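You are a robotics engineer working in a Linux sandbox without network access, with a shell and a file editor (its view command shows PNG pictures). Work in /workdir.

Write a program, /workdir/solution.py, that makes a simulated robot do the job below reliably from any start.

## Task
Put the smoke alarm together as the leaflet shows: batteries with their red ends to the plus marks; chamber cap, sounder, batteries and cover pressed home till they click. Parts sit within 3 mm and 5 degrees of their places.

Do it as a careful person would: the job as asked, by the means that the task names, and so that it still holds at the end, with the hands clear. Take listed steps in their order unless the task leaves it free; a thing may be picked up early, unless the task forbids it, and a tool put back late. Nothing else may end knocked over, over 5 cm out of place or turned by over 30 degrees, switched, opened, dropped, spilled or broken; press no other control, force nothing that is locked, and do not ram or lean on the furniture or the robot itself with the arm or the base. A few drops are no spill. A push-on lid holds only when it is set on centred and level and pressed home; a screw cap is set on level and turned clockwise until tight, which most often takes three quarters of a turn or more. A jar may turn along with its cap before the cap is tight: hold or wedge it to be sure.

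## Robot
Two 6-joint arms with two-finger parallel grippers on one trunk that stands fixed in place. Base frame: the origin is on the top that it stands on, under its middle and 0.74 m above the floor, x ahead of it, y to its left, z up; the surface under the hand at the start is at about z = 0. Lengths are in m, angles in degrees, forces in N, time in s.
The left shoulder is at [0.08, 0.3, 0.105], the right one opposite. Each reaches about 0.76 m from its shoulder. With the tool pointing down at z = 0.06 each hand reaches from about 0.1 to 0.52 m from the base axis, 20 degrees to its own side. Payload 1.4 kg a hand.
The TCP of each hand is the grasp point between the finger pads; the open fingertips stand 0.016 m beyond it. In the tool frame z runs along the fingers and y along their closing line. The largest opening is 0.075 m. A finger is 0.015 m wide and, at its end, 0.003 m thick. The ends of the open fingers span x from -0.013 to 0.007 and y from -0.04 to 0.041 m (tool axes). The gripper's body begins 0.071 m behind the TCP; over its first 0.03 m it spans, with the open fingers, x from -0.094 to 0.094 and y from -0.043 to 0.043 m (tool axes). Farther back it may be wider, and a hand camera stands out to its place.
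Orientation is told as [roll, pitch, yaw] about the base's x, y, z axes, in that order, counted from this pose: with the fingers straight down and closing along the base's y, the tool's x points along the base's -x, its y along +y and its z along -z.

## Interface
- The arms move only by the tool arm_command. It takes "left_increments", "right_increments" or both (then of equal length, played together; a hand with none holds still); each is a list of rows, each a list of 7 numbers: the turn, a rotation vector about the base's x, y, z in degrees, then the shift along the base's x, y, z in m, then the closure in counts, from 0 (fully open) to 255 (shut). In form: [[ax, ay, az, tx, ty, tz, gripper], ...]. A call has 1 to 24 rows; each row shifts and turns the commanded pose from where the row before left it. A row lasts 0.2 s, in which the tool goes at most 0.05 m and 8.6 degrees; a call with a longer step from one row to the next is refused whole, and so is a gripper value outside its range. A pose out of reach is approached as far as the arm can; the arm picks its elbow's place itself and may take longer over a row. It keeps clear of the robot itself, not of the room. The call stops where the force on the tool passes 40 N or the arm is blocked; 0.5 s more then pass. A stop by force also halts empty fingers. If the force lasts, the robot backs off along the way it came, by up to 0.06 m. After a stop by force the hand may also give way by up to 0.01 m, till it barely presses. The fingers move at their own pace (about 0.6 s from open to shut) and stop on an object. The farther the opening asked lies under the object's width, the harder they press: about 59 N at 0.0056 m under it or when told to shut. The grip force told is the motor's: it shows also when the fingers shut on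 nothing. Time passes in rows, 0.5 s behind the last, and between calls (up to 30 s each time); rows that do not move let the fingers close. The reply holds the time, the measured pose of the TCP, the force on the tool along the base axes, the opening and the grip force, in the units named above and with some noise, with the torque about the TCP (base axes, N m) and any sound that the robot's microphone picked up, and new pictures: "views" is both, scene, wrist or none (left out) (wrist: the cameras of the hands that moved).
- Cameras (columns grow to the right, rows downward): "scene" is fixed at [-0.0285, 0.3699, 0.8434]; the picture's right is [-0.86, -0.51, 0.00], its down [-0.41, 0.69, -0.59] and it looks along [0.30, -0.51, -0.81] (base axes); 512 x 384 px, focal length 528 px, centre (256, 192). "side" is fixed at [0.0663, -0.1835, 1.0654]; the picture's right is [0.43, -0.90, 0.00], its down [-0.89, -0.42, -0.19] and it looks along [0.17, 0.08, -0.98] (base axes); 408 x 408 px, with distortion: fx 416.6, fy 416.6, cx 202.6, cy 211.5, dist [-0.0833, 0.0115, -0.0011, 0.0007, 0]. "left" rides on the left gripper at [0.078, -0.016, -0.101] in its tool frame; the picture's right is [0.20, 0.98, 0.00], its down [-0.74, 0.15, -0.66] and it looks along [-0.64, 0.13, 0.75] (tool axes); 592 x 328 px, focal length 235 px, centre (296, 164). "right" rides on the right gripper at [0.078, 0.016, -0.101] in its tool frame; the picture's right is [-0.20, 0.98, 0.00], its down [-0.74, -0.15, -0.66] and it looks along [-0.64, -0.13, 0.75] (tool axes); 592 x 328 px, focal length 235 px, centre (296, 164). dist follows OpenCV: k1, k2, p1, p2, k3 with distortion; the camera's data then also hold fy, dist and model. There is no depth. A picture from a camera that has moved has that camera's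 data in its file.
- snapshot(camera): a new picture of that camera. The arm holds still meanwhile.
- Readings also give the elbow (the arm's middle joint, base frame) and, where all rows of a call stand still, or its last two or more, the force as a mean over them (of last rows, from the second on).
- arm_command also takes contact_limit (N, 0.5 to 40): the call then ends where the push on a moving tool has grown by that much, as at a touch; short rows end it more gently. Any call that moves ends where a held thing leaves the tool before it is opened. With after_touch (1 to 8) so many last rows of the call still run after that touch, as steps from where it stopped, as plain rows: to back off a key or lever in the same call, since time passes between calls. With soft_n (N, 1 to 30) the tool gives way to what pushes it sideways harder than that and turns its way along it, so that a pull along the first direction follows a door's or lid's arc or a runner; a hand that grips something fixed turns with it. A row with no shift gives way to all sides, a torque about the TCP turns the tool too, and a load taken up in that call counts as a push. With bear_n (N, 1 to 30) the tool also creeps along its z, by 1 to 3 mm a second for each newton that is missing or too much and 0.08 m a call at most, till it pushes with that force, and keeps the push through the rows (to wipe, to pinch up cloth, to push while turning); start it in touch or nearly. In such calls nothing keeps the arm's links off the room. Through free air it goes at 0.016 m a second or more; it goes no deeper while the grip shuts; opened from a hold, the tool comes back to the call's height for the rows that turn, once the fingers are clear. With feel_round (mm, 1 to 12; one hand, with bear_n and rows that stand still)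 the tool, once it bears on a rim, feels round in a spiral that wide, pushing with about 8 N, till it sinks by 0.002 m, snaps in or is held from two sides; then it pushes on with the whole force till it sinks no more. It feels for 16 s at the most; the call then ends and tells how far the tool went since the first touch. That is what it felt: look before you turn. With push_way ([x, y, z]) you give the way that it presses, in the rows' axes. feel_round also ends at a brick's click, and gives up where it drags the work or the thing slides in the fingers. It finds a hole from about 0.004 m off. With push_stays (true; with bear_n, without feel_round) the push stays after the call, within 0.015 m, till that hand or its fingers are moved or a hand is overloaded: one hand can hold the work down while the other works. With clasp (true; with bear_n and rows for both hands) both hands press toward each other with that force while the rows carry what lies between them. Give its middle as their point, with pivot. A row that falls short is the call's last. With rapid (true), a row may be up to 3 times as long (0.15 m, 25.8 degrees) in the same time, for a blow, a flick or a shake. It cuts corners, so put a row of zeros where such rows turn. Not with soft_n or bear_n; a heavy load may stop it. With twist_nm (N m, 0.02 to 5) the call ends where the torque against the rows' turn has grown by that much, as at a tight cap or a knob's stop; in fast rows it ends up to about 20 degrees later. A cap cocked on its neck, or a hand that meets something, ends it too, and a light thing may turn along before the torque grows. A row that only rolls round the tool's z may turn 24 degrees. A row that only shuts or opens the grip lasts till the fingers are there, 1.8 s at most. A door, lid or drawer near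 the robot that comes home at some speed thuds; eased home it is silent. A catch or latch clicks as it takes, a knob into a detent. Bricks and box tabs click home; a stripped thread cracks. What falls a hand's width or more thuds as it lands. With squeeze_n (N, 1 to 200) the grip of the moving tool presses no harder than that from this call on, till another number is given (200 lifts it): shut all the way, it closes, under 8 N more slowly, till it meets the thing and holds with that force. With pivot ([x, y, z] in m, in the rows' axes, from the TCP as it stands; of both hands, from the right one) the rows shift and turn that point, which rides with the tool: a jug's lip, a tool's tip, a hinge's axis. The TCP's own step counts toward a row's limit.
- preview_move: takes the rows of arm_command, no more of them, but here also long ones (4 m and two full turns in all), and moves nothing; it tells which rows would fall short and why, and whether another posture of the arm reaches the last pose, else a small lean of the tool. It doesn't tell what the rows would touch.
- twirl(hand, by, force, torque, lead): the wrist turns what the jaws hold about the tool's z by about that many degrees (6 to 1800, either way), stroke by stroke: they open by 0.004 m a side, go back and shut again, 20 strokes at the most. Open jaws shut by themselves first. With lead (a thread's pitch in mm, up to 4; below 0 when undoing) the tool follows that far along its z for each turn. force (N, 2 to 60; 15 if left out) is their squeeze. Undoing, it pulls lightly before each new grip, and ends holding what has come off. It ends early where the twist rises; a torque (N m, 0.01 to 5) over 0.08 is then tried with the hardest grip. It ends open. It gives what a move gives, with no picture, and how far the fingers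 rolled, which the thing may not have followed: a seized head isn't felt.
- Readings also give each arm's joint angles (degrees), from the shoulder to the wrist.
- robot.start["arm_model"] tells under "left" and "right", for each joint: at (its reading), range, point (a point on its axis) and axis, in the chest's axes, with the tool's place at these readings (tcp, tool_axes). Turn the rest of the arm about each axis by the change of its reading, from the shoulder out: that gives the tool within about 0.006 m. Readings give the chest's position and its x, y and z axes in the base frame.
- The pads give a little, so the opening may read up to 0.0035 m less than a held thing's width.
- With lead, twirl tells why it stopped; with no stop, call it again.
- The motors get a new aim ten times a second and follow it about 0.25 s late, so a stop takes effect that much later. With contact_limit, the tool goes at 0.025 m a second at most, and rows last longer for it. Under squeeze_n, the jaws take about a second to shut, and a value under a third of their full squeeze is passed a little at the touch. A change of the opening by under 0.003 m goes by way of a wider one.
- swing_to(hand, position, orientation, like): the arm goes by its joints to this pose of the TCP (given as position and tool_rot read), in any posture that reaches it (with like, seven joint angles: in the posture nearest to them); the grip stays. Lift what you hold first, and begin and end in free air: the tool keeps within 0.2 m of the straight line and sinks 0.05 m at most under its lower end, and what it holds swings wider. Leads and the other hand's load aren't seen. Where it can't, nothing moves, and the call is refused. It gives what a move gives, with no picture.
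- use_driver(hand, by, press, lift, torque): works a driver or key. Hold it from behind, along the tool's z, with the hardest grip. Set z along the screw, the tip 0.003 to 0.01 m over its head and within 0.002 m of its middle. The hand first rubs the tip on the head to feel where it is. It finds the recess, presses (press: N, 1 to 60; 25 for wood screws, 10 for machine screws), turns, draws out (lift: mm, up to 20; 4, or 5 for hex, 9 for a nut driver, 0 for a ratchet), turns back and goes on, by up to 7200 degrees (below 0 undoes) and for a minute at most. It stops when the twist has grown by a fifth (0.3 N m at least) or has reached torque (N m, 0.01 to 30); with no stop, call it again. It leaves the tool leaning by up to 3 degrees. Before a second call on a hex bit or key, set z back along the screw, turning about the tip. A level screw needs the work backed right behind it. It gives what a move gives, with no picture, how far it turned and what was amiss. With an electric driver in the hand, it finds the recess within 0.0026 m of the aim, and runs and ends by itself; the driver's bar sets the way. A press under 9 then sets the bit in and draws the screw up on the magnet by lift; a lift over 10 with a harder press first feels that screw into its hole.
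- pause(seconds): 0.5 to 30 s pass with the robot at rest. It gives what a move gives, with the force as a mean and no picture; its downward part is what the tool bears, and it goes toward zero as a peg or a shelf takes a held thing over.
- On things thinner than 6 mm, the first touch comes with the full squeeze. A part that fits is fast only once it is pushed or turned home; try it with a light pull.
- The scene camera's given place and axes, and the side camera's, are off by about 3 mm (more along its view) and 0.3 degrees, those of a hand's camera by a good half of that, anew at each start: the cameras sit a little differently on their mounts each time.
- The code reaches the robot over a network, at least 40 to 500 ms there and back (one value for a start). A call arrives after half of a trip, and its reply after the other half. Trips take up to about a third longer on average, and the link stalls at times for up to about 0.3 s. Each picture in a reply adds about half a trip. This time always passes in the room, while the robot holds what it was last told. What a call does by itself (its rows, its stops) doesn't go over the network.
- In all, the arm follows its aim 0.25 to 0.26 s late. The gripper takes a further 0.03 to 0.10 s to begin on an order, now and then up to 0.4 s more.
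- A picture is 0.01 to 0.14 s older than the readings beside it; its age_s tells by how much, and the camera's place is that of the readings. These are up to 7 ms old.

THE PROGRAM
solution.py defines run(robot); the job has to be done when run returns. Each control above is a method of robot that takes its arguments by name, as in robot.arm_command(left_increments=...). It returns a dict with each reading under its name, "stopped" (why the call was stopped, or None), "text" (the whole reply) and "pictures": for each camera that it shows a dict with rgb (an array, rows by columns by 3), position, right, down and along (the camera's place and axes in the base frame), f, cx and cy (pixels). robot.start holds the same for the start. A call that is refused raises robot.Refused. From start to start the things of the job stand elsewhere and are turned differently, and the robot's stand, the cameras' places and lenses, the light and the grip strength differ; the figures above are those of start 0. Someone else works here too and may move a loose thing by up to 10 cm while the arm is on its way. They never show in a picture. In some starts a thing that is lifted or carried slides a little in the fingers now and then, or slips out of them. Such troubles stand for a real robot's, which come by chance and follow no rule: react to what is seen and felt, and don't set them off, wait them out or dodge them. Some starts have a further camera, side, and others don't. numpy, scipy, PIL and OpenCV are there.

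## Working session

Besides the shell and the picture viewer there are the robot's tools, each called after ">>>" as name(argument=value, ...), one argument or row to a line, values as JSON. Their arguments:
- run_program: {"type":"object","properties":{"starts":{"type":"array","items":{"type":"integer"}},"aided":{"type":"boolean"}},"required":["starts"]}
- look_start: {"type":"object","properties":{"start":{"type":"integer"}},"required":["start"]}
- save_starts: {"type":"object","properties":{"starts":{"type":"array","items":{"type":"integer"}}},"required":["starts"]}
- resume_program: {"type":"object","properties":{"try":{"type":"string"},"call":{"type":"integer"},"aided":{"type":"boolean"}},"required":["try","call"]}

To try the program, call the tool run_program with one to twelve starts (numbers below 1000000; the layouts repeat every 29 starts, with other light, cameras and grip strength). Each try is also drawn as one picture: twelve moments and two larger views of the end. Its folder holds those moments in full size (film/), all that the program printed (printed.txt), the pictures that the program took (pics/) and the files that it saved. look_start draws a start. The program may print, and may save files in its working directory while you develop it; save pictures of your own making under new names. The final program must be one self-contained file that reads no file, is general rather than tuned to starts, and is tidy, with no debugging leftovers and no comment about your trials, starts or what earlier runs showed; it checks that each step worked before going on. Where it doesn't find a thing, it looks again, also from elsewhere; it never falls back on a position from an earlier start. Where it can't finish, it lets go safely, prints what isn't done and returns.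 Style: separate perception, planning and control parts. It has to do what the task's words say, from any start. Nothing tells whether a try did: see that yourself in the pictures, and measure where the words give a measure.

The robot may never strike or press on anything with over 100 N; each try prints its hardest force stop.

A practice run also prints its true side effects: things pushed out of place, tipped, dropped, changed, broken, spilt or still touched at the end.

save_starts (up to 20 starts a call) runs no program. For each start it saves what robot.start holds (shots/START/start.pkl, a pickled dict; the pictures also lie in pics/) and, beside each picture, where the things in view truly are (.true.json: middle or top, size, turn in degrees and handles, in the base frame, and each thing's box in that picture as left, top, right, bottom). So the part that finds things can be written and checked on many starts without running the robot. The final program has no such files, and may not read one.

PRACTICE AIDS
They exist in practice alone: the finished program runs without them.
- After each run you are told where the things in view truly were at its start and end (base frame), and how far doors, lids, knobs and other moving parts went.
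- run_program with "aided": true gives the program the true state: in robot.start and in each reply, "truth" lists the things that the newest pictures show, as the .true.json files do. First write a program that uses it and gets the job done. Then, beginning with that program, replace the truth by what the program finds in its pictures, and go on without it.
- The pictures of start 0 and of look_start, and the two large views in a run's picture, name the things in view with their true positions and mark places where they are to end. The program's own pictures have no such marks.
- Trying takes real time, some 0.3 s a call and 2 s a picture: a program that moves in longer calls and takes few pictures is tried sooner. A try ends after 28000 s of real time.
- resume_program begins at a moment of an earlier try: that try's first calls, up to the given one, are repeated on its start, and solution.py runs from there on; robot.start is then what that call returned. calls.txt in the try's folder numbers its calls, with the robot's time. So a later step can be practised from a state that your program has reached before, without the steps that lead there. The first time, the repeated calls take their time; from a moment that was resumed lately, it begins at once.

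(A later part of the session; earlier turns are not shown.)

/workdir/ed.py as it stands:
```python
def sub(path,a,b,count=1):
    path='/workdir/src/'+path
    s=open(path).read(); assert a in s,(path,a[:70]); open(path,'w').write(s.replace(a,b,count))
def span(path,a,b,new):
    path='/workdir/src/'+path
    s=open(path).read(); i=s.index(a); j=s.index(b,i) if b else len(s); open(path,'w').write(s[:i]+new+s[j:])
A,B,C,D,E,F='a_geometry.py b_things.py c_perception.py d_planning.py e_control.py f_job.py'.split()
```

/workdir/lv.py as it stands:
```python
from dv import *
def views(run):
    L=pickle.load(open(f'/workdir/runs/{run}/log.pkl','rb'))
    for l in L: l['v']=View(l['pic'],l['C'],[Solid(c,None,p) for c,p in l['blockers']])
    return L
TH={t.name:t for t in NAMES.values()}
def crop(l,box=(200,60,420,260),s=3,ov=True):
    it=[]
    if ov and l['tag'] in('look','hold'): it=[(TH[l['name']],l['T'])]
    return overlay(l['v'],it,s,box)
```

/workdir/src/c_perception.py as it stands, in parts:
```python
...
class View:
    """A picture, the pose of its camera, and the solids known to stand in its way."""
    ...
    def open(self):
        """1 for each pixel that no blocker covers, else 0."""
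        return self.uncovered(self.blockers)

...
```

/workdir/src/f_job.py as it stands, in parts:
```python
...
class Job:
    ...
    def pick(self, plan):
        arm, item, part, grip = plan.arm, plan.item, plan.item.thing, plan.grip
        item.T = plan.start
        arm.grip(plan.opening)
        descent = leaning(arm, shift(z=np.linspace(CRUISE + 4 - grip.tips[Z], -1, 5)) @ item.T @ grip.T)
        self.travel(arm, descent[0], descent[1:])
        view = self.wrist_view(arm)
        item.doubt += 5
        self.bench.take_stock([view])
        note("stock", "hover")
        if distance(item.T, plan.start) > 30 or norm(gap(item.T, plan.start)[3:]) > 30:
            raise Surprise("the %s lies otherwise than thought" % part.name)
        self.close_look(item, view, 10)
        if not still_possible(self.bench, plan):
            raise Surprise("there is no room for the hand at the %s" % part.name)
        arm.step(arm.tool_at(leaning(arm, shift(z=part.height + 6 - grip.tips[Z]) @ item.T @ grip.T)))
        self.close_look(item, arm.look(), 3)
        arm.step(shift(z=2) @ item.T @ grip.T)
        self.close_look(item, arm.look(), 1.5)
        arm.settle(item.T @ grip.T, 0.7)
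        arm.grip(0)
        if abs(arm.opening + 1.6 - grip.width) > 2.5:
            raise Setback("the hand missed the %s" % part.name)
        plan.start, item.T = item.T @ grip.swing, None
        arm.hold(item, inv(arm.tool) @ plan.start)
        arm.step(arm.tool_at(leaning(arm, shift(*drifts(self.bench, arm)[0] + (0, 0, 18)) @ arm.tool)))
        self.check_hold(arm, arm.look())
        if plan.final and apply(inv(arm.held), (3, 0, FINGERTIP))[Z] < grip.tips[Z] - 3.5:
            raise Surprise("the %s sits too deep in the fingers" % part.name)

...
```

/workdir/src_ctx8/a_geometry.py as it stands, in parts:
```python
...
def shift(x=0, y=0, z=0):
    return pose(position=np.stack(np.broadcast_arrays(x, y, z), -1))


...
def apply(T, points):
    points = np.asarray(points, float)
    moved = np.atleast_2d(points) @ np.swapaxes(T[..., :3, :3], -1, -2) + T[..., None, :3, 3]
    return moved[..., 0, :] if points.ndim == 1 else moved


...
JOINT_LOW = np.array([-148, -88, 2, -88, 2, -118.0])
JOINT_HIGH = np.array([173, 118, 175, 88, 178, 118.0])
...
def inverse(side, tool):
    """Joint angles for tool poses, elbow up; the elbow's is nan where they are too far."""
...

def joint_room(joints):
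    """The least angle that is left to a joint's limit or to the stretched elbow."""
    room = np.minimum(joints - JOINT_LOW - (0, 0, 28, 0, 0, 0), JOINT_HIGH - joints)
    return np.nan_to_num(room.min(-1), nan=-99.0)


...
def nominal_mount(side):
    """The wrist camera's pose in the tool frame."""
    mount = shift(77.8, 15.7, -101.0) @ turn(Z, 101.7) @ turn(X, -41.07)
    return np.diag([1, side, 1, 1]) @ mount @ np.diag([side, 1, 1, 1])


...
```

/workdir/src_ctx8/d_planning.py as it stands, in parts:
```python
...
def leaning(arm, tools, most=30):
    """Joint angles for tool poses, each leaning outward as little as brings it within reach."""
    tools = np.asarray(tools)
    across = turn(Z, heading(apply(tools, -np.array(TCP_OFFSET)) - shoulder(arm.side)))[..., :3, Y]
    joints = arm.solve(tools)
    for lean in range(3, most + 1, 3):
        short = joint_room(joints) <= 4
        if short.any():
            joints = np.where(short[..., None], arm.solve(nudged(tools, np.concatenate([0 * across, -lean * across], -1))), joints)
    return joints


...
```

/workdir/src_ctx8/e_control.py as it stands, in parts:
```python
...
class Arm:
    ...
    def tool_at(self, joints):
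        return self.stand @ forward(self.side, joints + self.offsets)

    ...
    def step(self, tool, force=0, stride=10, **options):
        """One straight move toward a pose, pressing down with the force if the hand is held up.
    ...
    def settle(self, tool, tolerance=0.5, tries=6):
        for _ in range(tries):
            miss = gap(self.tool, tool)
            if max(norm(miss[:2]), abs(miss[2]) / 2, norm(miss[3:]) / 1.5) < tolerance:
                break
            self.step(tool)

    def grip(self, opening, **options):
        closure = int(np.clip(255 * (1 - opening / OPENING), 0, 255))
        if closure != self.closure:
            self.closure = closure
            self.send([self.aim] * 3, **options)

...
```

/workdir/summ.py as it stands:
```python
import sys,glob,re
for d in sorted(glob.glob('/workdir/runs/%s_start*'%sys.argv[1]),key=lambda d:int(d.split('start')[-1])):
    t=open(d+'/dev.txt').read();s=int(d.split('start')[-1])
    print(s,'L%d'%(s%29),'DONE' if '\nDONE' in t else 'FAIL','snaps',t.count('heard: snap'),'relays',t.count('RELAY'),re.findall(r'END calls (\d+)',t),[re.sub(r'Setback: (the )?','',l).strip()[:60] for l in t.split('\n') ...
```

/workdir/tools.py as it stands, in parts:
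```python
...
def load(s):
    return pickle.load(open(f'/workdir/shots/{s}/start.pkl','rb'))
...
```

```bash
cd /workdir && cat > r6.py <<'E'
from lv import *
L=pickle.load(open('runs/032_start340/log.pkl','rb'))
for l in L:
    if l['tag']=='look' and l['n'] in (99,101,103):
        v=View(l['pic']);tool=v.T@inv(nominal_mount(1));q=inverse(1,tool);Tc=l['C']@inv(nominal_mount(1))
        print(l['n'],q,'tool in part frame',apply(inv(l['T']),Tc[:3,3])-0,Tc[:3,3]-l['T'][:3,3],'z axis',Tc[:3,2],'y',Tc[:3,1],l['pic'].get('age_s'))
E
python3 r6.py; sed -n 96,105p runs/032_start340/calls.txt; grep -n "calibrated right" runs/032_start340/dev.txt;  grep -n -B3 -A6 "Setback" runs/029_start52/dev.txt | cut -c1-400; sed -n 52,60p runs/029_start52/calls.txt
```

```text
99 [ 50.52  34.05  89.78  21.62  69.94 114.62] tool in part frame [11.82 -0.77 71.77] [  5.18 -10.64  71.77] z axis [ 0.11  0.65 -0.75] y [0.79 0.41 0.47] 0.112
101 [ 50.83  37.03  93.07  13.29  69.98 115.63] tool in part frame [ 7.34  4.69 44.62] [ 7.65 -4.05 44.63] z axis [ 0.13  0.67 -0.73] y [0.78 0.38 0.49] 0.127
103 [ 50.94  61.6   41.39  71.58  69.85 114.69] tool in part frame [ 9.27  3.8  18.45] [ 7.88 -6.14 18.46] z axis [-0.16  0.31 -0.94] y [0.86 0.5  0.01] 0.104
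96 185.9 s preview_move
97 191.3 s arm_command
98 194.2 s arm_command
99 195.0 s arm_command
100 198.5 s arm_command
101 199.3 s arm_command
102 202.4 s arm_command
103 203.2 s arm_command
104 205.2 s pause
105 205.3 s snapshot
1:17 calibrated right [  0.04  -0.34   0.71  -3.72   0.46  -1.91 -12.49   2.27   4.06  -0.67  -0.14] [319.62 -89.26] -0.14659390725594007
28-54 look insect screen [-0.34 -0.13  1.6   0.24 -0.08  0.  ] 0.98 
29-56 look insect screen [-0.89 -0.81 -0.21  0.14  0.02  0.  ] 0.99 
30-   ! 57 arm_command stopped in row 3 (right hand): the force on the tool passed its limit at 40 N (the readings are from after the stop); the commanded pose is now the measured one ['stopped in row 3 (right hand): the force on the tool passed its limit at 40 N (the readings are from after the stop); the commanded pose is now the measured one']
31:57 Setback: the right hand met something 
32-58 t=116 cpu=28 PLAN right insect screen final from [146. 301.   1.] to [  0. -32.  37.] merit 10.4 open 62 tips [0. 0. 2.] cost 6.0
33-61 stock hover screen:8(t0.8,d4) cap:5(t0.9,d5) sounder:3(t0.8,d12) plunger:2(t0.9,d11) battery:4/0(t0.9,d18) battery:2/0(t0.8,d12) cover:2(t0.9,d18) rest:?(t0.8,d5) leaflet:5
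34-61 look insect screen [-1.5  -0.24  2.    0.26 -0.09 -0.  ] 0.98 
35-63 look insect screen [-0.68 -0.57 -1.23  0.04 -0.1  -0.  ] 0.98 
36-65 look insect screen [ 0.48 -1.75  1.36  0.02  0.05  0.  ] 0.98 
37-74  hold [ 0.   -0.35  0.09 -0.01  0.07  0.  ] 0.98 at [ 3.74 -0.32 16.01] open 36.6 true [146.6 294.7  29. ] yaw 71.0 tilt 1
52 101.0 s preview_move
53 105.9 s arm_command
54 106.8 s arm_command
55 111.2 s arm_command
56 112.2 s arm_command
57 114.2 s arm_command
58 115.6 s pause
59 116.1 s preview_move
60 119.1 s arm_command
```

```bash
cd /workdir && cat > e1.py <<'E'
from ed import *
sub(A,'''def joint_room(joints):
    """The least angle that is left to a joint's limit or to the stretched elbow."""
    room = np.minimum(joints - JOINT_LOW - (0, 0, 28, 0, 0, 0), JOINT_HIGH - joints)
    return np.nan_to_num(room.min(-1), nan=-99.0)
''','''def joint_room(joints, which=slice(6)):
    """The least angle that is left to a joint's limit or to the stretched elbow."""
    room = np.minimum(joints - JOINT_LOW - (0, 0, 28, 0, 0, 0), JOINT_HIGH - joints)
    return np.nan_to_num(room[..., which].min(-1), nan=-99.0)
''')
sub(D,"short = joint_room(joints) <= 4","short = joint_room(joints, slice(1, 4)) <= 4")
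sub(F,"[Z] < grip.tips[Z] - 3.5:","[Z] < -1:")
sub(F,'''        arm.step(arm.tool_at(leaning(arm, shift(z=part.height + 6 - grip.tips[Z]) @ item.T @ grip.T)))
''','''        arm.settle(arm.tool_at(leaning(arm, shift(z=part.height + 6 - grip.tips[Z]) @ item.T @ grip.T)), 3, 3)
''')
E
python3 e1.py; cat t8.py
```

```text
"planner dry run over layouts: python3 t8.py s1 s2 ..."
from dv import *
from f_job import *
B=pickle.load(open('tmp/boards.pkl','rb'))
ALL=dict(NAMES);ALL['battery rest']=BATTERY_REST
class Rb: pass
def setup(s):
    r=Rb();r.start=load(s);job=Job(r);b=job.bench;b.base=B[s][0];b.leaflet=B[s][1]
    for t in truth(s):
        if t['name']=='leaflet': b.leaflet=standing(1000*t['centre'][0],1000*t['centre'][1],t['yaw']+90)
        if t['name'] in ALL:
            it=next((i for i in b.items if i.thing is ALL[t['name']] and i.T is None),None)
            if it: it.T=tpose(t)
    for a in b.arms: a.home=a.joints=a.solve(shift(*shoulder(a.side)[:2])@turn(Z,-15*a.side)@shift(150,0,130)@DOWN)
    return job,b,min(b.arms,key=lambda a:norm(shoulder(a.side)-b.base[:3,3]))
def go(b,a,q):
    if next(plan_routes(b,a,q,14,[]),None) is None: raise Setback('no route')
    a.joints=q
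def dry(s):
    job,b,m=setup(s);out=[];t0=time.time()
    for part,host,place in STEPS:
        seat=b.seat(host,place)
        its=[i for i in b.items if i.thing is part and not i.fitted and i.T is not None]
        if not its: out.append('no '+part.name);continue
        it=min(its,key=lambda i:distance(i.T,seat))
        try:
            for k in range(4):
                p=plan_next(b,m,it,seat)
                if p is None: raise Setback("out of reach")
                a=p.arm
                out.append('%s%s:%.0f'%(part.name.split()[-1][:3],'' if p.final else '>RELAY-'+a.name,p.merit))
                a.opening=p.opening;go(b,a,leaning(a,shift(z=CRUISE+4-p.grip.tips[Z])@p.start@p.grip.T))
                a.joints=leaning(a,shift(z=18)@p.start@p.grip.T);a.opening=p.grip.width;it.T=None;a.hold(it,inv(p.grip.T)@p.grip.swing)
                if p.final:
                    hv=leaning(a,shift(z=np.arange(part.lead_in+12,95,4))@p.goal@inv(p.grip.swing)@p.grip.T);go(b,a,hv[np.argmax(b.clearance(a,hv)>7)])
                else: go(b,a,leaning(a,shift(z=14)@p.goal@inv(p.grip.swing)@p.grip.T))
                a.hold(None,None);it.T=p.goal;a.joints=leaning(a,shift(z=part.height+12-p.grip.tips[Z])@p.goal@inv(p.grip.swing)@p.grip.T)
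                if a is not m: go(b,a,a.home)
                if p.final: break
        except Setback as e: out.append('!!! %s %s'%(e,it.T[:3,3] if it.T is not None else ''));a.hold(None,None)
        it.T=seat;it.fitted=True
    print(s,m.name,'%.0fs'%(time.time()-t0),*out,flush=True)
if __name__=='__main__':
    for s in sys.argv[1:]: dry(int(s))
```

>>> run_program(
  starts=[342,343,344,345,346,347,145,146,147,148,149,150],
  aided=true,
)

```text
start 342: the program ran to its end; ended at 598 s after 377 calls; force stops 0; side effects: none; picture: runs/033_start342/film.png
truly, at the start (base frame, m): circuit board middle [0.064, -0.152, 0.013], turned -73.0 degrees; insect screen middle [0.464, 0.055, 0.005], turned 71.0 degrees; red test plunger middle [0.1, 0.056, 0.022], turned 21.0 degrees; chamber cap middle [0.314, -0.085, 0.006], turned 51.0 degrees; sounder middle [0.301, 0.055, 0.008], turned -112.0 degrees; blue battery middle [0.141, -0.52, 0.007], turned -115.0 degrees; alarm cover middle [0.298, -0.62, 0.027], turned -118.0 degrees; leaflet middle [0.585, -0.225, 0.133], turned -82.0 degrees; battery rest middle [0.265, -0.425, 0.006], turned -90.0 degrees
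truly, at the end (base frame, m): circuit board middle [0.32, -0.241, 0.043], turned -90.0 degrees; insect screen middle [0.319, -0.273, 0.042], turned -142.0 degrees; red test plunger middle [0.32, -0.24, 0.058], turned 2.0 degrees; chamber cap middle [0.32, -0.273, 0.053], turned 21.0 degrees; sounder middle [0.32, -0.209, 0.04], turned -143.0 degrees; blue battery middle [0.276, -0.24, 0.037], turned -90.0 degrees; alarm cover middle [0.32, -0.24, 0.049], turned 2.0 degrees; battery rest middle [0.265, -0.425, 0.006], turned -90.0 degrees; leaflet middle [0.585, -0.225, 0.133], turned -82.0 degrees
Setback: the right hand met something.

start 343: the program ran to its end; ended at 947 s after 563 calls; force stops 3, the hardest at 41 N; side effects: none; picture: runs/033_start343/film.png
truly, at the start (base frame, m): circuit board middle [0.227, 0.155, 0.013], turned -34.0 degrees; insect screen middle [0.398, 0.091, 0.005], turned 43.0 degrees; red test plunger middle [0.331, 0.16, 0.022], turned 16.0 degrees; chamber cap middle [0.418, 0.275, 0.006], turned -41.0 degrees; sounder middle [0.444, -0.017, 0.008], turned -58.0 degrees; blue battery middle [0.405, -0.239, 0.007], turned -23.0 degrees; blue battery middle [0.438, -0.163, 0.007], turned 38.0 degrees; alarm cover middle [0.19, -0.514, 0.027], turned -9.0 degrees; battery rest middle [0.265, -0.275, 0.006], turned -90.0 degrees; leaflet middle [0.598, -0.074, 0.133], turned -84.0 degrees
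truly, at the end (base frame, m): circuit board middle [0.321, -0.09, 0.043], turned -90.0 degrees; insect screen middle [0.321, -0.122, 0.042], turned 165.0 degrees; red test plunger middle [0.321, -0.09, 0.058], turned 42.0 degrees; chamber cap middle [0.321, -0.122, 0.053], turned -163.0 degrees; sounder middle [0.321, -0.058, 0.04], turned 61.0 degrees; blue battery middle [0.364, -0.09, 0.037], turned -90.0 degrees; blue battery middle [0.276, -0.09, 0.037], turned -90.0 degrees; alarm cover middle [0.32, -0.09, 0.049], turned 111.0 degrees; battery rest middle [0.265, -0.275, 0.006], turned -90.0 degrees
Setback: the right hand met something.
Setback: the right hand met something.
Setback: the right hand met something.

start 344: the program ran to its end; ended at 522 s after 339 calls; force stops 0; side effects: none; picture: runs/033_start344/film.png
truly, at the start (base frame, m): circuit board middle [0.181, 0.184, 0.013], turned -10.0 degrees; insect screen middle [0.09, -0.034, 0.005], turned -92.0 degrees; red test plunger middle [0.105, -0.111, 0.022], turned 139.0 degrees; chamber cap middle [0.153, -0.17, 0.006], turned 112.0 degrees; sounder middle [0.305, -0.008, 0.008], turned -19.0 degrees; blue battery middle [0.356, -0.494, 0.007], turned 14.0 degrees; blue battery middle [0.421, -0.475, 0.007], turned -60.0 degrees; alarm cover middle [0.266, -0.632, 0.027], turned -90.0 degrees; battery rest middle [0.265, -0.425, 0.006], turned -90.0 degrees; leaflet middle [0.623, -0.183, 0.133], turned -88.0 degrees
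truly, at the end (base frame, m): circuit board middle [0.321, -0.241, 0.043], turned -90.0 degrees; insect screen middle [0.321, -0.273, 0.042], turned -106.0 degrees; red test plunger middle [0.32, -0.241, 0.058], turned 140.0 degrees; chamber cap middle [0.321, -0.273, 0.053], turned 98.0 degrees; sounder middle [0.321, -0.209, 0.04], turned -34.0 degrees; blue battery middle [0.276, -0.24, 0.037], turned -91.0 degrees; blue battery middle [0.364, -0.24, 0.038], turned -89.0 degrees; alarm cover middle [0.32, -0.24, 0.049], turned 31.0 degrees; battery rest middle [0.265, -0.425, 0.006], turned -90.0 degrees
Setback: there is no room for the hand at the circuit board.

start 345: the program ran to its end; ended at 549 s after 356 calls; force stops 0; side effects: none; picture: runs/033_start345/film.png
truly, at the start (base frame, m): circuit board middle [0.189, 0.417, 0.013], turned 86.0 degrees; insect screen middle [0.317, 0.401, 0.005], turned 105.0 degrees; red test plunger middle [0.409, 0.572, 0.022], turned -89.0 degrees; chamber cap middle [0.192, 0.587, 0.006], turned -168.0 degrees; sounder middle [0.251, 0.463, 0.008], turned -40.0 degrees; blue battery middle [0.371, -0.231, 0.007], turned -173.0 degrees; blue battery middle [0.068, 0.084, 0.007], turned -36.0 degrees; alarm cover middle [0.427, -0.065, 0.027], turned -4.0 degrees; battery rest middle [0.265, 0.025, 0.006], turned -90.0 degrees
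truly, at the end (base frame, m): circuit board middle [0.32, 0.21, 0.043], turned -90.0 degrees; insect screen middle [0.319, 0.178, 0.042], turned 29.0 degrees; red test plunger middle [0.32, 0.21, 0.058], turned -150.0 degrees; chamber cap middle [0.32, 0.178, 0.053], turned 87.0 degrees; sounder middle [0.321, 0.242, 0.04], turned -55.0 degrees; blue battery middle [0.364, 0.21, 0.038], turned -89.0 degrees; alarm cover middle [0.32, 0.21, 0.049], turned -19.0 degrees; battery rest middle [0.265, 0.025, 0.006], turned -90.0 degrees; white pizza box lid flap middle [0.21, -0.682, 0.002], turned to 0.0 degrees (shut 90.0, open 0.0)
truly, parts that move: white pizza box lid flap turns from 90 (shut) to 0 (open) degrees: 0 at the start, 0 to 0 on the way, 0 at the end

start 346: the program ran to its end; ended at 596 s after 378 calls; force stops 0; side effects: none; picture: runs/033_start346/film.png
truly, at the start (base frame, m): circuit board middle [0.131, 0.013, 0.013], turned 37.0 degrees; insect screen middle [0.124, 0.155, 0.005], turned 37.0 degrees; red test plunger middle [0.483, -0.114, 0.022], turned 115.0 degrees; chamber cap middle [0.393, 0.068, 0.006], turned -75.0 degrees; sounder middle [0.344, 0.005, 0.008], turned 21.0 degrees; blue battery middle [0.453, -0.271, 0.007], turned 96.0 degrees; blue battery middle [0.161, -0.226, 0.007], turned 51.0 degrees; alarm cover middle [0.417, -0.421, 0.027], turned -91.0 degrees; battery rest middle [0.265, -0.375, 0.006], turned -90.0 degrees; leaflet middle [0.621, -0.228, 0.133], turned -93.0 degrees
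truly, at the end (base frame, m): circuit board middle [0.321, -0.191, 0.043], turned -90.0 degrees; insect screen middle [0.321, -0.223, 0.042], turned -8.0 degrees; red test plunger middle [0.32, -0.191, 0.058], turned 95.0 degrees; chamber cap middle [0.321, -0.223, 0.053], turned 150.0 degrees; sounder middle [0.32, -0.159, 0.04], turned 6.0 degrees; blue battery middle [0.364, -0.19, 0.038], turned -91.0 degrees; blue battery middle [0.276, -0.19, 0.037], turned -90.0 degrees; alarm cover middle [0.32, -0.19, 0.049], turned -16.0 degrees; battery rest middle [0.265, -0.375, 0.006], turned -90.0 degrees; leaflet middle [0.621, -0.228, 0.133], turned -93.0 degrees
Setback: the insect screen is not where it was.
Setback: there is no free way for the right arm.

start 347: the program ran to its end; ended at 555 s after 353 calls; force stops 0; side effects: none; picture: runs/033_start347/film.png
truly, at the start (base frame, m): circuit board middle [0.196, -0.042, 0.013], turned 16.0 degrees; insect screen middle [0.138, -0.236, 0.005], turned -102.0 degrees; red test plunger middle [0.362, -0.018, 0.022], turned 175.0 degrees; chamber cap middle [0.255, 0.137, 0.006], turned 111.0 degrees; sounder middle [0.435, 0.211, 0.008], turned -53.0 degrees; blue battery middle [0.145, -0.387, 0.007], turned -102.0 degrees; blue battery middle [0.448, -0.386, 0.007], turned -101.0 degrees; alarm cover middle [0.243, -0.559, 0.027], turned 81.0 degrees; leaflet middle [0.588, -0.266, 0.133], turned -91.0 degrees; battery rest middle [0.265, -0.375, 0.006], turned -90.0 degrees
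truly, at the end (base frame, m): circuit board middle [0.321, -0.191, 0.043], turned -90.0 degrees; insect screen middle [0.321, -0.222, 0.042], turned -27.0 degrees; red test plunger middle [0.32, -0.191, 0.058], turned -153.0 degrees; chamber cap middle [0.321, -0.223, 0.053], turned 142.0 degrees; sounder middle [0.321, -0.159, 0.04], turned -128.0 degrees; blue battery middle [0.276, -0.19, 0.038], turned -90.0 degrees; blue battery middle [0.364, -0.19, 0.037], turned -90.0 degrees; alarm cover middle [0.32, -0.19, 0.049], turned -159.0 degrees; battery rest middle [0.265, -0.375, 0.006], turned -90.0 degrees; leaflet middle [0.588, -0.266, 0.133], turned -91.0 degrees
Setback: the circuit board lies otherwise than thought.

start 145: the program ran to its end; ended at 561 s after 367 calls; force stops 0; side effects: none; picture: runs/033_start145/film.png
truly, at the start (base frame, m): circuit board middle [0.252, -0.23, 0.013], turned 44.0 degrees; insect screen middle [0.095, -0.014, 0.005], turned 168.0 degrees; red test plunger middle [0.225, 0.164, 0.022], turned -65.0 degrees; chamber cap middle [0.202, 0.113, 0.006], turned 44.0 degrees; sounder middle [0.397, 0.027, 0.008], turned -58.0 degrees; blue battery middle [0.286, -0.334, 0.007], turned 104.0 degrees; blue battery middle [0.531, -0.083, 0.007], turned 51.0 degrees; alarm cover middle [0.594, -0.237, 0.027], turned 132.0 degrees; battery rest middle [0.382, -0.219, 0.006], turned -45.0 degrees; leaflet middle [0.529, 0.136, 0.133], turned -46.0 degrees
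truly, at the end (base frame, m): circuit board middle [0.29, -0.05, 0.043], turned -45.0 degrees; insect screen middle [0.314, -0.073, 0.042], turned -162.0 degrees; red test plunger middle [0.29, -0.05, 0.058], turned -47.0 degrees; chamber cap middle [0.313, -0.073, 0.053], turned 119.0 degrees; sounder middle [0.268, -0.027, 0.04], turned 47.0 degrees; blue battery middle [0.259, -0.081, 0.037], turned -46.0 degrees; blue battery middle [0.321, -0.018, 0.037], turned -45.0 degrees; alarm cover middle [0.29, -0.049, 0.049], turned 117.0 degrees; battery rest middle [0.382, -0.219, 0.006], turned -45.0 degrees; leaflet middle [0.529, 0.136, 0.133], turned -46.0 degrees

start 146: the program ran to its end; ended at 697 s after 378 calls; force stops 0; side effects: none; picture: runs/033_start146/film.png
truly, at the start (base frame, m): circuit board middle [0.107, 0.13, 0.013], turned -162.0 degrees; insect screen middle [0.387, 0.087, 0.005], turned 6.0 degrees; red test plunger middle [0.335, 0.31, 0.022], turned -160.0 degrees; chamber cap middle [0.291, 0.112, 0.006], turned -147.0 degrees; sounder middle [0.081, -0.018, 0.008], turned 119.0 degrees; blue battery middle [0.438, -0.081, 0.007], turned -172.0 degrees; blue battery middle [0.135, -0.186, 0.007], turned 51.0 degrees; alarm cover middle [0.494, -0.33, 0.027], turned -163.0 degrees; battery rest middle [0.265, -0.275, 0.006], turned -90.0 degrees; leaflet middle [0.617, -0.011, 0.133], turned -90.0 degrees
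truly, at the end (base frame, m): circuit board middle [0.321, -0.091, 0.043], turned -90.0 degrees; insect screen middle [0.321, -0.122, 0.042], turned -88.0 degrees; red test plunger middle [0.32, -0.091, 0.058], turned 147.0 degrees; chamber cap middle [0.321, -0.123, 0.053], turned -88.0 degrees; sounder middle [0.321, -0.059, 0.04], turned -167.0 degrees; blue battery middle [0.364, -0.09, 0.037], turned -90.0 degrees; blue battery middle [0.276, -0.09, 0.037], turned -91.0 degrees; alarm cover middle [0.32, -0.09, 0.049], turned 167.0 degrees; battery rest middle [0.265, -0.275, 0.006], turned -90.0 degrees

start 147: the program ran to its end; ended at 588 s after 369 calls; force stops 0; side effects: none; picture: runs/033_start147/film.png
truly, at the start (base frame, m): circuit board middle [0.188, 0.152, 0.013], turned -26.0 degrees; insect screen middle [0.375, 0.058, 0.005], turned -43.0 degrees; red test plunger middle [0.276, 0.25, 0.022], turned -104.0 degrees; chamber cap middle [0.374, 0.156, 0.006], turned 153.0 degrees; sounder middle [0.121, 0.054, 0.008], turned -96.0 degrees; blue battery middle [0.35, -0.262, 0.007], turned 56.0 degrees; blue battery middle [0.126, -0.054, 0.007], turned 177.0 degrees; alarm cover middle [0.362, -0.42, 0.027], turned 162.0 degrees; battery rest middle [0.265, -0.275, 0.006], turned -90.0 degrees; leaflet middle [0.56, -0.079, 0.133], turned -92.0 degrees
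truly, at the end (base frame, m): circuit board middle [0.321, -0.091, 0.043], turned -90.0 degrees; insect screen middle [0.321, -0.124, 0.042], turned -118.0 degrees; red test plunger middle [0.32, -0.09, 0.058], turned -165.0 degrees; chamber cap middle [0.321, -0.123, 0.053], turned -176.0 degrees; sounder middle [0.321, -0.059, 0.04], turned -141.0 degrees; blue battery middle [0.364, -0.09, 0.037], turned -90.0 degrees; blue battery middle [0.276, -0.09, 0.037], turned -90.0 degrees; alarm cover middle [0.32, -0.09, 0.049], turned -122.0 degrees; battery rest middle [0.265, -0.275, 0.006], turned -90.0 degrees
Setback: the insect screen lies otherwise than thought.

start 148: the program ran to its end; ended at 662 s after 403 calls; force stops 0; side effects: none; picture: runs/033_start148/film.png
truly, at the start (base frame, m): circuit board middle [0.294, 0.001, 0.013], turned -66.0 degrees; insect screen middle [0.184, -0.26, 0.005], turned -83.0 degrees; red test plunger middle [0.177, 0.164, 0.022], turned -141.0 degrees; chamber cap middle [0.44, 0.053, 0.006], turned -121.0 degrees; sounder middle [0.452, -0.339, 0.008], turned 1.0 degrees; blue battery middle [0.428, -0.398, 0.007], turned 68.0 degrees; blue battery middle [0.332, -0.425, 0.011], turned 127.0 degrees; alarm cover middle [0.427, -0.658, 0.027], turned -21.0 degrees; battery rest middle [0.317, -0.478, 0.006], turned -78.0 degrees; leaflet middle [0.603, -0.144, 0.133], turned -87.0 degrees
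truly, at the end (base frame, m): circuit board middle [0.321, -0.241, 0.043], turned -90.0 degrees; insect screen middle [0.321, -0.272, 0.042], turned -8.0 degrees; red test plunger middle [0.32, -0.24, 0.058], turned -175.0 degrees; sounder middle [0.321, -0.209, 0.04], turned 106.0 degrees; blue battery middle [0.364, -0.24, 0.037], turned -90.0 degrees; blue battery middle [0.276, -0.24, 0.037], turned -91.0 degrees; alarm cover middle [0.32, -0.24, 0.049], turned 84.0 degrees; battery rest middle [0.317, -0.478, 0.006], turned -78.0 degrees
Setback: there is no free way for the right arm.
Setback: the cover is not where it was.

start 149: the program ran to its end; ended at 566 s after 315 calls; force stops 0; side effects: none; picture: runs/033_start149/film.png
truly, at the start (base frame, m): circuit board middle [0.48, 0.015, 0.013], turned 166.0 degrees; insect screen middle [0.144, -0.084, 0.005], turned -27.0 degrees; red test plunger middle [0.457, -0.073, 0.022], turned 55.0 degrees; chamber cap middle [0.343, 0.083, 0.006], turned -125.0 degrees; sounder middle [0.328, 0.151, 0.008], turned -165.0 degrees; blue battery middle [0.282, -0.044, 0.007], turned 102.0 degrees; blue battery middle [0.126, -0.156, 0.007], turned 21.0 degrees; alarm cover middle [0.379, -0.525, 0.027], turned -91.0 degrees; battery rest middle [0.265, -0.375, 0.006], turned -90.0 degrees; leaflet middle [0.618, -0.268, 0.133], turned -90.0 degrees
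truly, at the end (base frame, m): circuit board middle [0.321, -0.191, 0.043], turned -90.0 degrees; insect screen middle [0.322, -0.222, 0.042], turned -28.0 degrees; red test plunger middle [0.32, -0.191, 0.058], turned 96.0 degrees; sounder middle [0.321, -0.159, 0.04], turned 149.0 degrees; alarm cover middle [0.32, -0.19, 0.049], turned -92.0 degrees; battery rest middle [0.265, -0.375, 0.006], turned -90.0 degrees; leaflet middle [0.618, -0.268, 0.133], turned -90.0 degrees

start 150: the program ran to its end; ended at 650 s after 404 calls; force stops 0; side effects: none; picture: runs/033_start150/film.png
truly, at the start (base frame, m): circuit board middle [0.247, 0.485, 0.013], turned -113.0 degrees; insect screen middle [0.407, 0.461, 0.005], turned 108.0 degrees; red test plunger middle [0.222, 0.394, 0.022], turned 165.0 degrees; chamber cap middle [0.174, 0.601, 0.006], turned 155.0 degrees; sounder middle [0.34, 0.431, 0.008], turned 67.0 degrees; blue battery middle [0.447, 0.04, 0.007], turned 33.0 degrees; blue battery middle [0.144, 0.204, 0.007], turned 95.0 degrees; alarm cover middle [0.277, -0.177, 0.027], turned -153.0 degrees; battery rest middle [0.265, 0.025, 0.006], turned -90.0 degrees
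truly, at the end (base frame, m): circuit board middle [0.321, 0.21, 0.043], turned -89.0 degrees; insect screen middle [0.321, 0.177, 0.042], turned 33.0 degrees; red test plunger middle [0.32, 0.21, 0.058], turned 46.0 degrees; chamber cap middle [0.321, 0.178, 0.053], turned 49.0 degrees; sounder middle [0.32, 0.242, 0.04], turned 67.0 degrees; blue battery middle [0.364, 0.21, 0.037], turned -89.0 degrees; blue battery middle [0.276, 0.21, 0.037], turned -91.0 degrees; alarm cover middle [0.32, 0.21, 0.049], turned -33.0 degrees; battery rest middle [0.265, 0.025, 0.006], turned -90.0 degrees; white pizza box lid flap middle [0.21, -0.682, 0.002], turned to 0.0 degrees (shut 90.0, open 0.0); leaflet middle [0.592, 0.326, 0.133], turned -96.0 degrees
truly, parts that move: white pizza box lid flap turns from 90 (shut) to 0 (open) degrees: 0 at the start, 0 to 0 on the way, 0 at the end
Setback: the insect screen is not where it was.
Setback: the battery lies otherwise than thought.
Setback: the cover is not where it was.
```

```bash
cd /workdir; python3 summ.py 033 | cut -c1-330; for s in 343 342 346 148; do echo "--- $s"; grep -n -E -B5 "Setback: (the right hand met|there is no free)" runs/033_start$s/dev.txt | grep -v "stock\|preview_move" | cut -c1-250 | head -30; done
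```

```text
145 L0 DONE snaps 5 relays 1 ['367'] [] []
146 L1 DONE snaps 5 relays 2 ['378'] [] []
147 L2 DONE snaps 5 relays 3 ['369'] ['67 insect screen lies otherwise than thought'] []
148 L3 DONE snaps 5 relays 3 ['403'] ['170 there is no free way for the right arm', '334 cover is not where it was'] ["! 170 preview_move None ['right hand would fall short: row 23, 24 (row 23: the arm would meet the other arm; s"]
149 L4 DONE snaps 5 relays 0 ['315'] [] []
150 L5 DONE snaps 5 relays 3 ['404'] ['59 insect screen is not where it was', '197 battery lies otherwise than thought', '312 cover is not where it was'] []
342 L23 DONE snaps 5 relays 1 ['377'] ['23 right hand met something'] ['! 23 arm_command None ["right hand out of reach, approached as far as the arm can: row 6 (row 6: the arm would']
343 L24 DONE snaps 5 relays 3 ['563'] ['301 right hand met something', '379 right hand met something', '469 right hand met something'] ['! 301 arm_command stopped in row 5 (right hand): the force on the tool passed its limit at 40 N (the readings ', '! 379 arm_command stopped in row 4 (right hand): the force on the tool passed i
344 L25 DONE snaps 5 relays 1 ['339'] ['67 there is no room for the hand at the circuit board'] []
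345 L26 DONE snaps 5 relays 1 ['356'] [] []
346 L27 DONE snaps 5 relays 2 ['378'] ['52 insect screen is not where it was', '56 there is no free way for the right arm'] ['! 56 preview_move None ["right hand would fall short: row 24 (row 24: the arm would meet the robot\'s body; sho']
347 L28 DONE snaps 5 relays 1 ['353'] ['21 circuit board lies otherwise than thought'] []
--- 343
171-297    press 18 [-1.91 -4.37 -4.43 -0.96  0.51 -0.34] F [ 1.   0.6 17.8]
172-298    press 22 [-5.24 -3.88 -7.97 -1.16  0.9  -0.06] F [ 0.3 -1.1 24.2]
173-299    press 26 [ -5.45  -6.15 -13.67  -1.36   1.09  -0.32] F [-1.2  1.3 26.7]
174-300    press 30 [ -6.34  -4.71 -14.59  -1.36   1.    -0.04] F [-0.6 -1.2 35.4]
175-   ! 301 arm_command stopped in row 5 (right hand): the force on the tool passed its limit at 40 N (the readings are from after the stop); the commanded pose is now the measured one ['stopped in row 5 (right hand): the force on the tool passed it
176:301 Setback: the right hand met something 
--
210-375    press 18 [-7.83 -6.39  1.53  1.21 -1.26 -0.27] F [-2.3 -0.6 23.8]
211-376    press 22 [-8.35 -6.88 -1.77  1.2  -0.96 -0.26] F [-2.9 -1.3 25.6]
212-377    press 26 [-10.36  -7.82  -4.08   0.99  -0.66  -0.26] F [-3.5 -1.6 31.9]
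213-378    press 30 [-10.56  -7.55  -4.59   0.99  -0.66  -0.26] F [-3.3 -2.2 35.2]
214-   ! 379 arm_command stopped in row 4 (right hand): the force on the tool passed its limit at 41 N (the readings are from after the stop); the commanded pose is now the measured one ['stopped in row 4 (right hand): the force on the tool passed it
215:379 Setback: the right hand met something 
--
270-465    press 18 [-0.11  0.35  1.12 -0.08  0.24  0.31] F [-0.8 -1.6 24.7]
271-466    press 22 [-0.43 -1.25 -0.07  0.03  0.14  0.01] F [-1.9  0.7 26.5]
272-467    press 26 [-1.89  0.01 -2.8  -0.39  0.53  0.3 ] F [-1.8 -3.1 28.5]
273-468    press 30 [-1.67 -1.59 -3.45 -0.39  0.62  0.  ] F [-1.2  0.3 34.2]
274-   ! 469 arm_command stopped in row 2 (right hand): the force on the tool passed its limit at 41 N (the readings are from after the stop); the commanded pose is now the measured one ['stopped in row 2 (right hand): the force on the tool passed it
275:469 Setback: the right hand met something 
--- 342
4-===== circuit board
5-18 t=42 cpu=16 PLAN right circuit board final from [-249.   88.   -0.] to [ 0.  0. 31.] merit 8.8 open 55 tips [  0. -32.  12.] cost 5.0
7-22 look circuit board [-0.87  0.45  1.95  0.03  0.41  0.47] 0.92 
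8-   ! 23 arm_command None ["right hand out of reach, approached as far as the arm can: row 6 (row 6: the arm would meet the robot's body; short by 0.006 m and 0.0 degrees)"]
9:23 Setback: the right hand met something 
--- 346
28-52 look insect screen [ -1.95 -10.85  -0.51  -0.    -0.    -0.  ] 0.00 
29-52 Setback: the insect screen is not where it was 
30-55 t=101 cpu=26 PLAN right insect screen final from [-192.  346.   -0.] to [ -0. -32.  38.] merit 7.5 open 62 tips [0. 0. 2.] cost 6.0
32-56 barred (24, array([  94.94,   32.18,   93.58,   43.3 ,  108.96, -113.94]), np.float64(19.159034327741253))
33:56 Setback: there is no free way for the right arm 
--- 148
105-===== plunger
106-166 calibrated left [-0.41  0.55  0.58  2.61 -1.31  0.92 14.24  2.63  1.58  0.68 -1.04] [ 320.54 -238.82] -0.23003780412971953
107-168 t=294 cpu=39 PLAN right plunger final from [-142.  403.   -0.] to [-0.  0. 37.] merit 10.3 open 40 tips [ 0.  0. 22.] cost 6.0
109-170 barred (23, array([ 62.73,  35.84,  76.23,  61.7 ,  70.31, 112.33]), np.float64(166.09269115631932))
110:170 Setback: there is no free way for the right arm 
```

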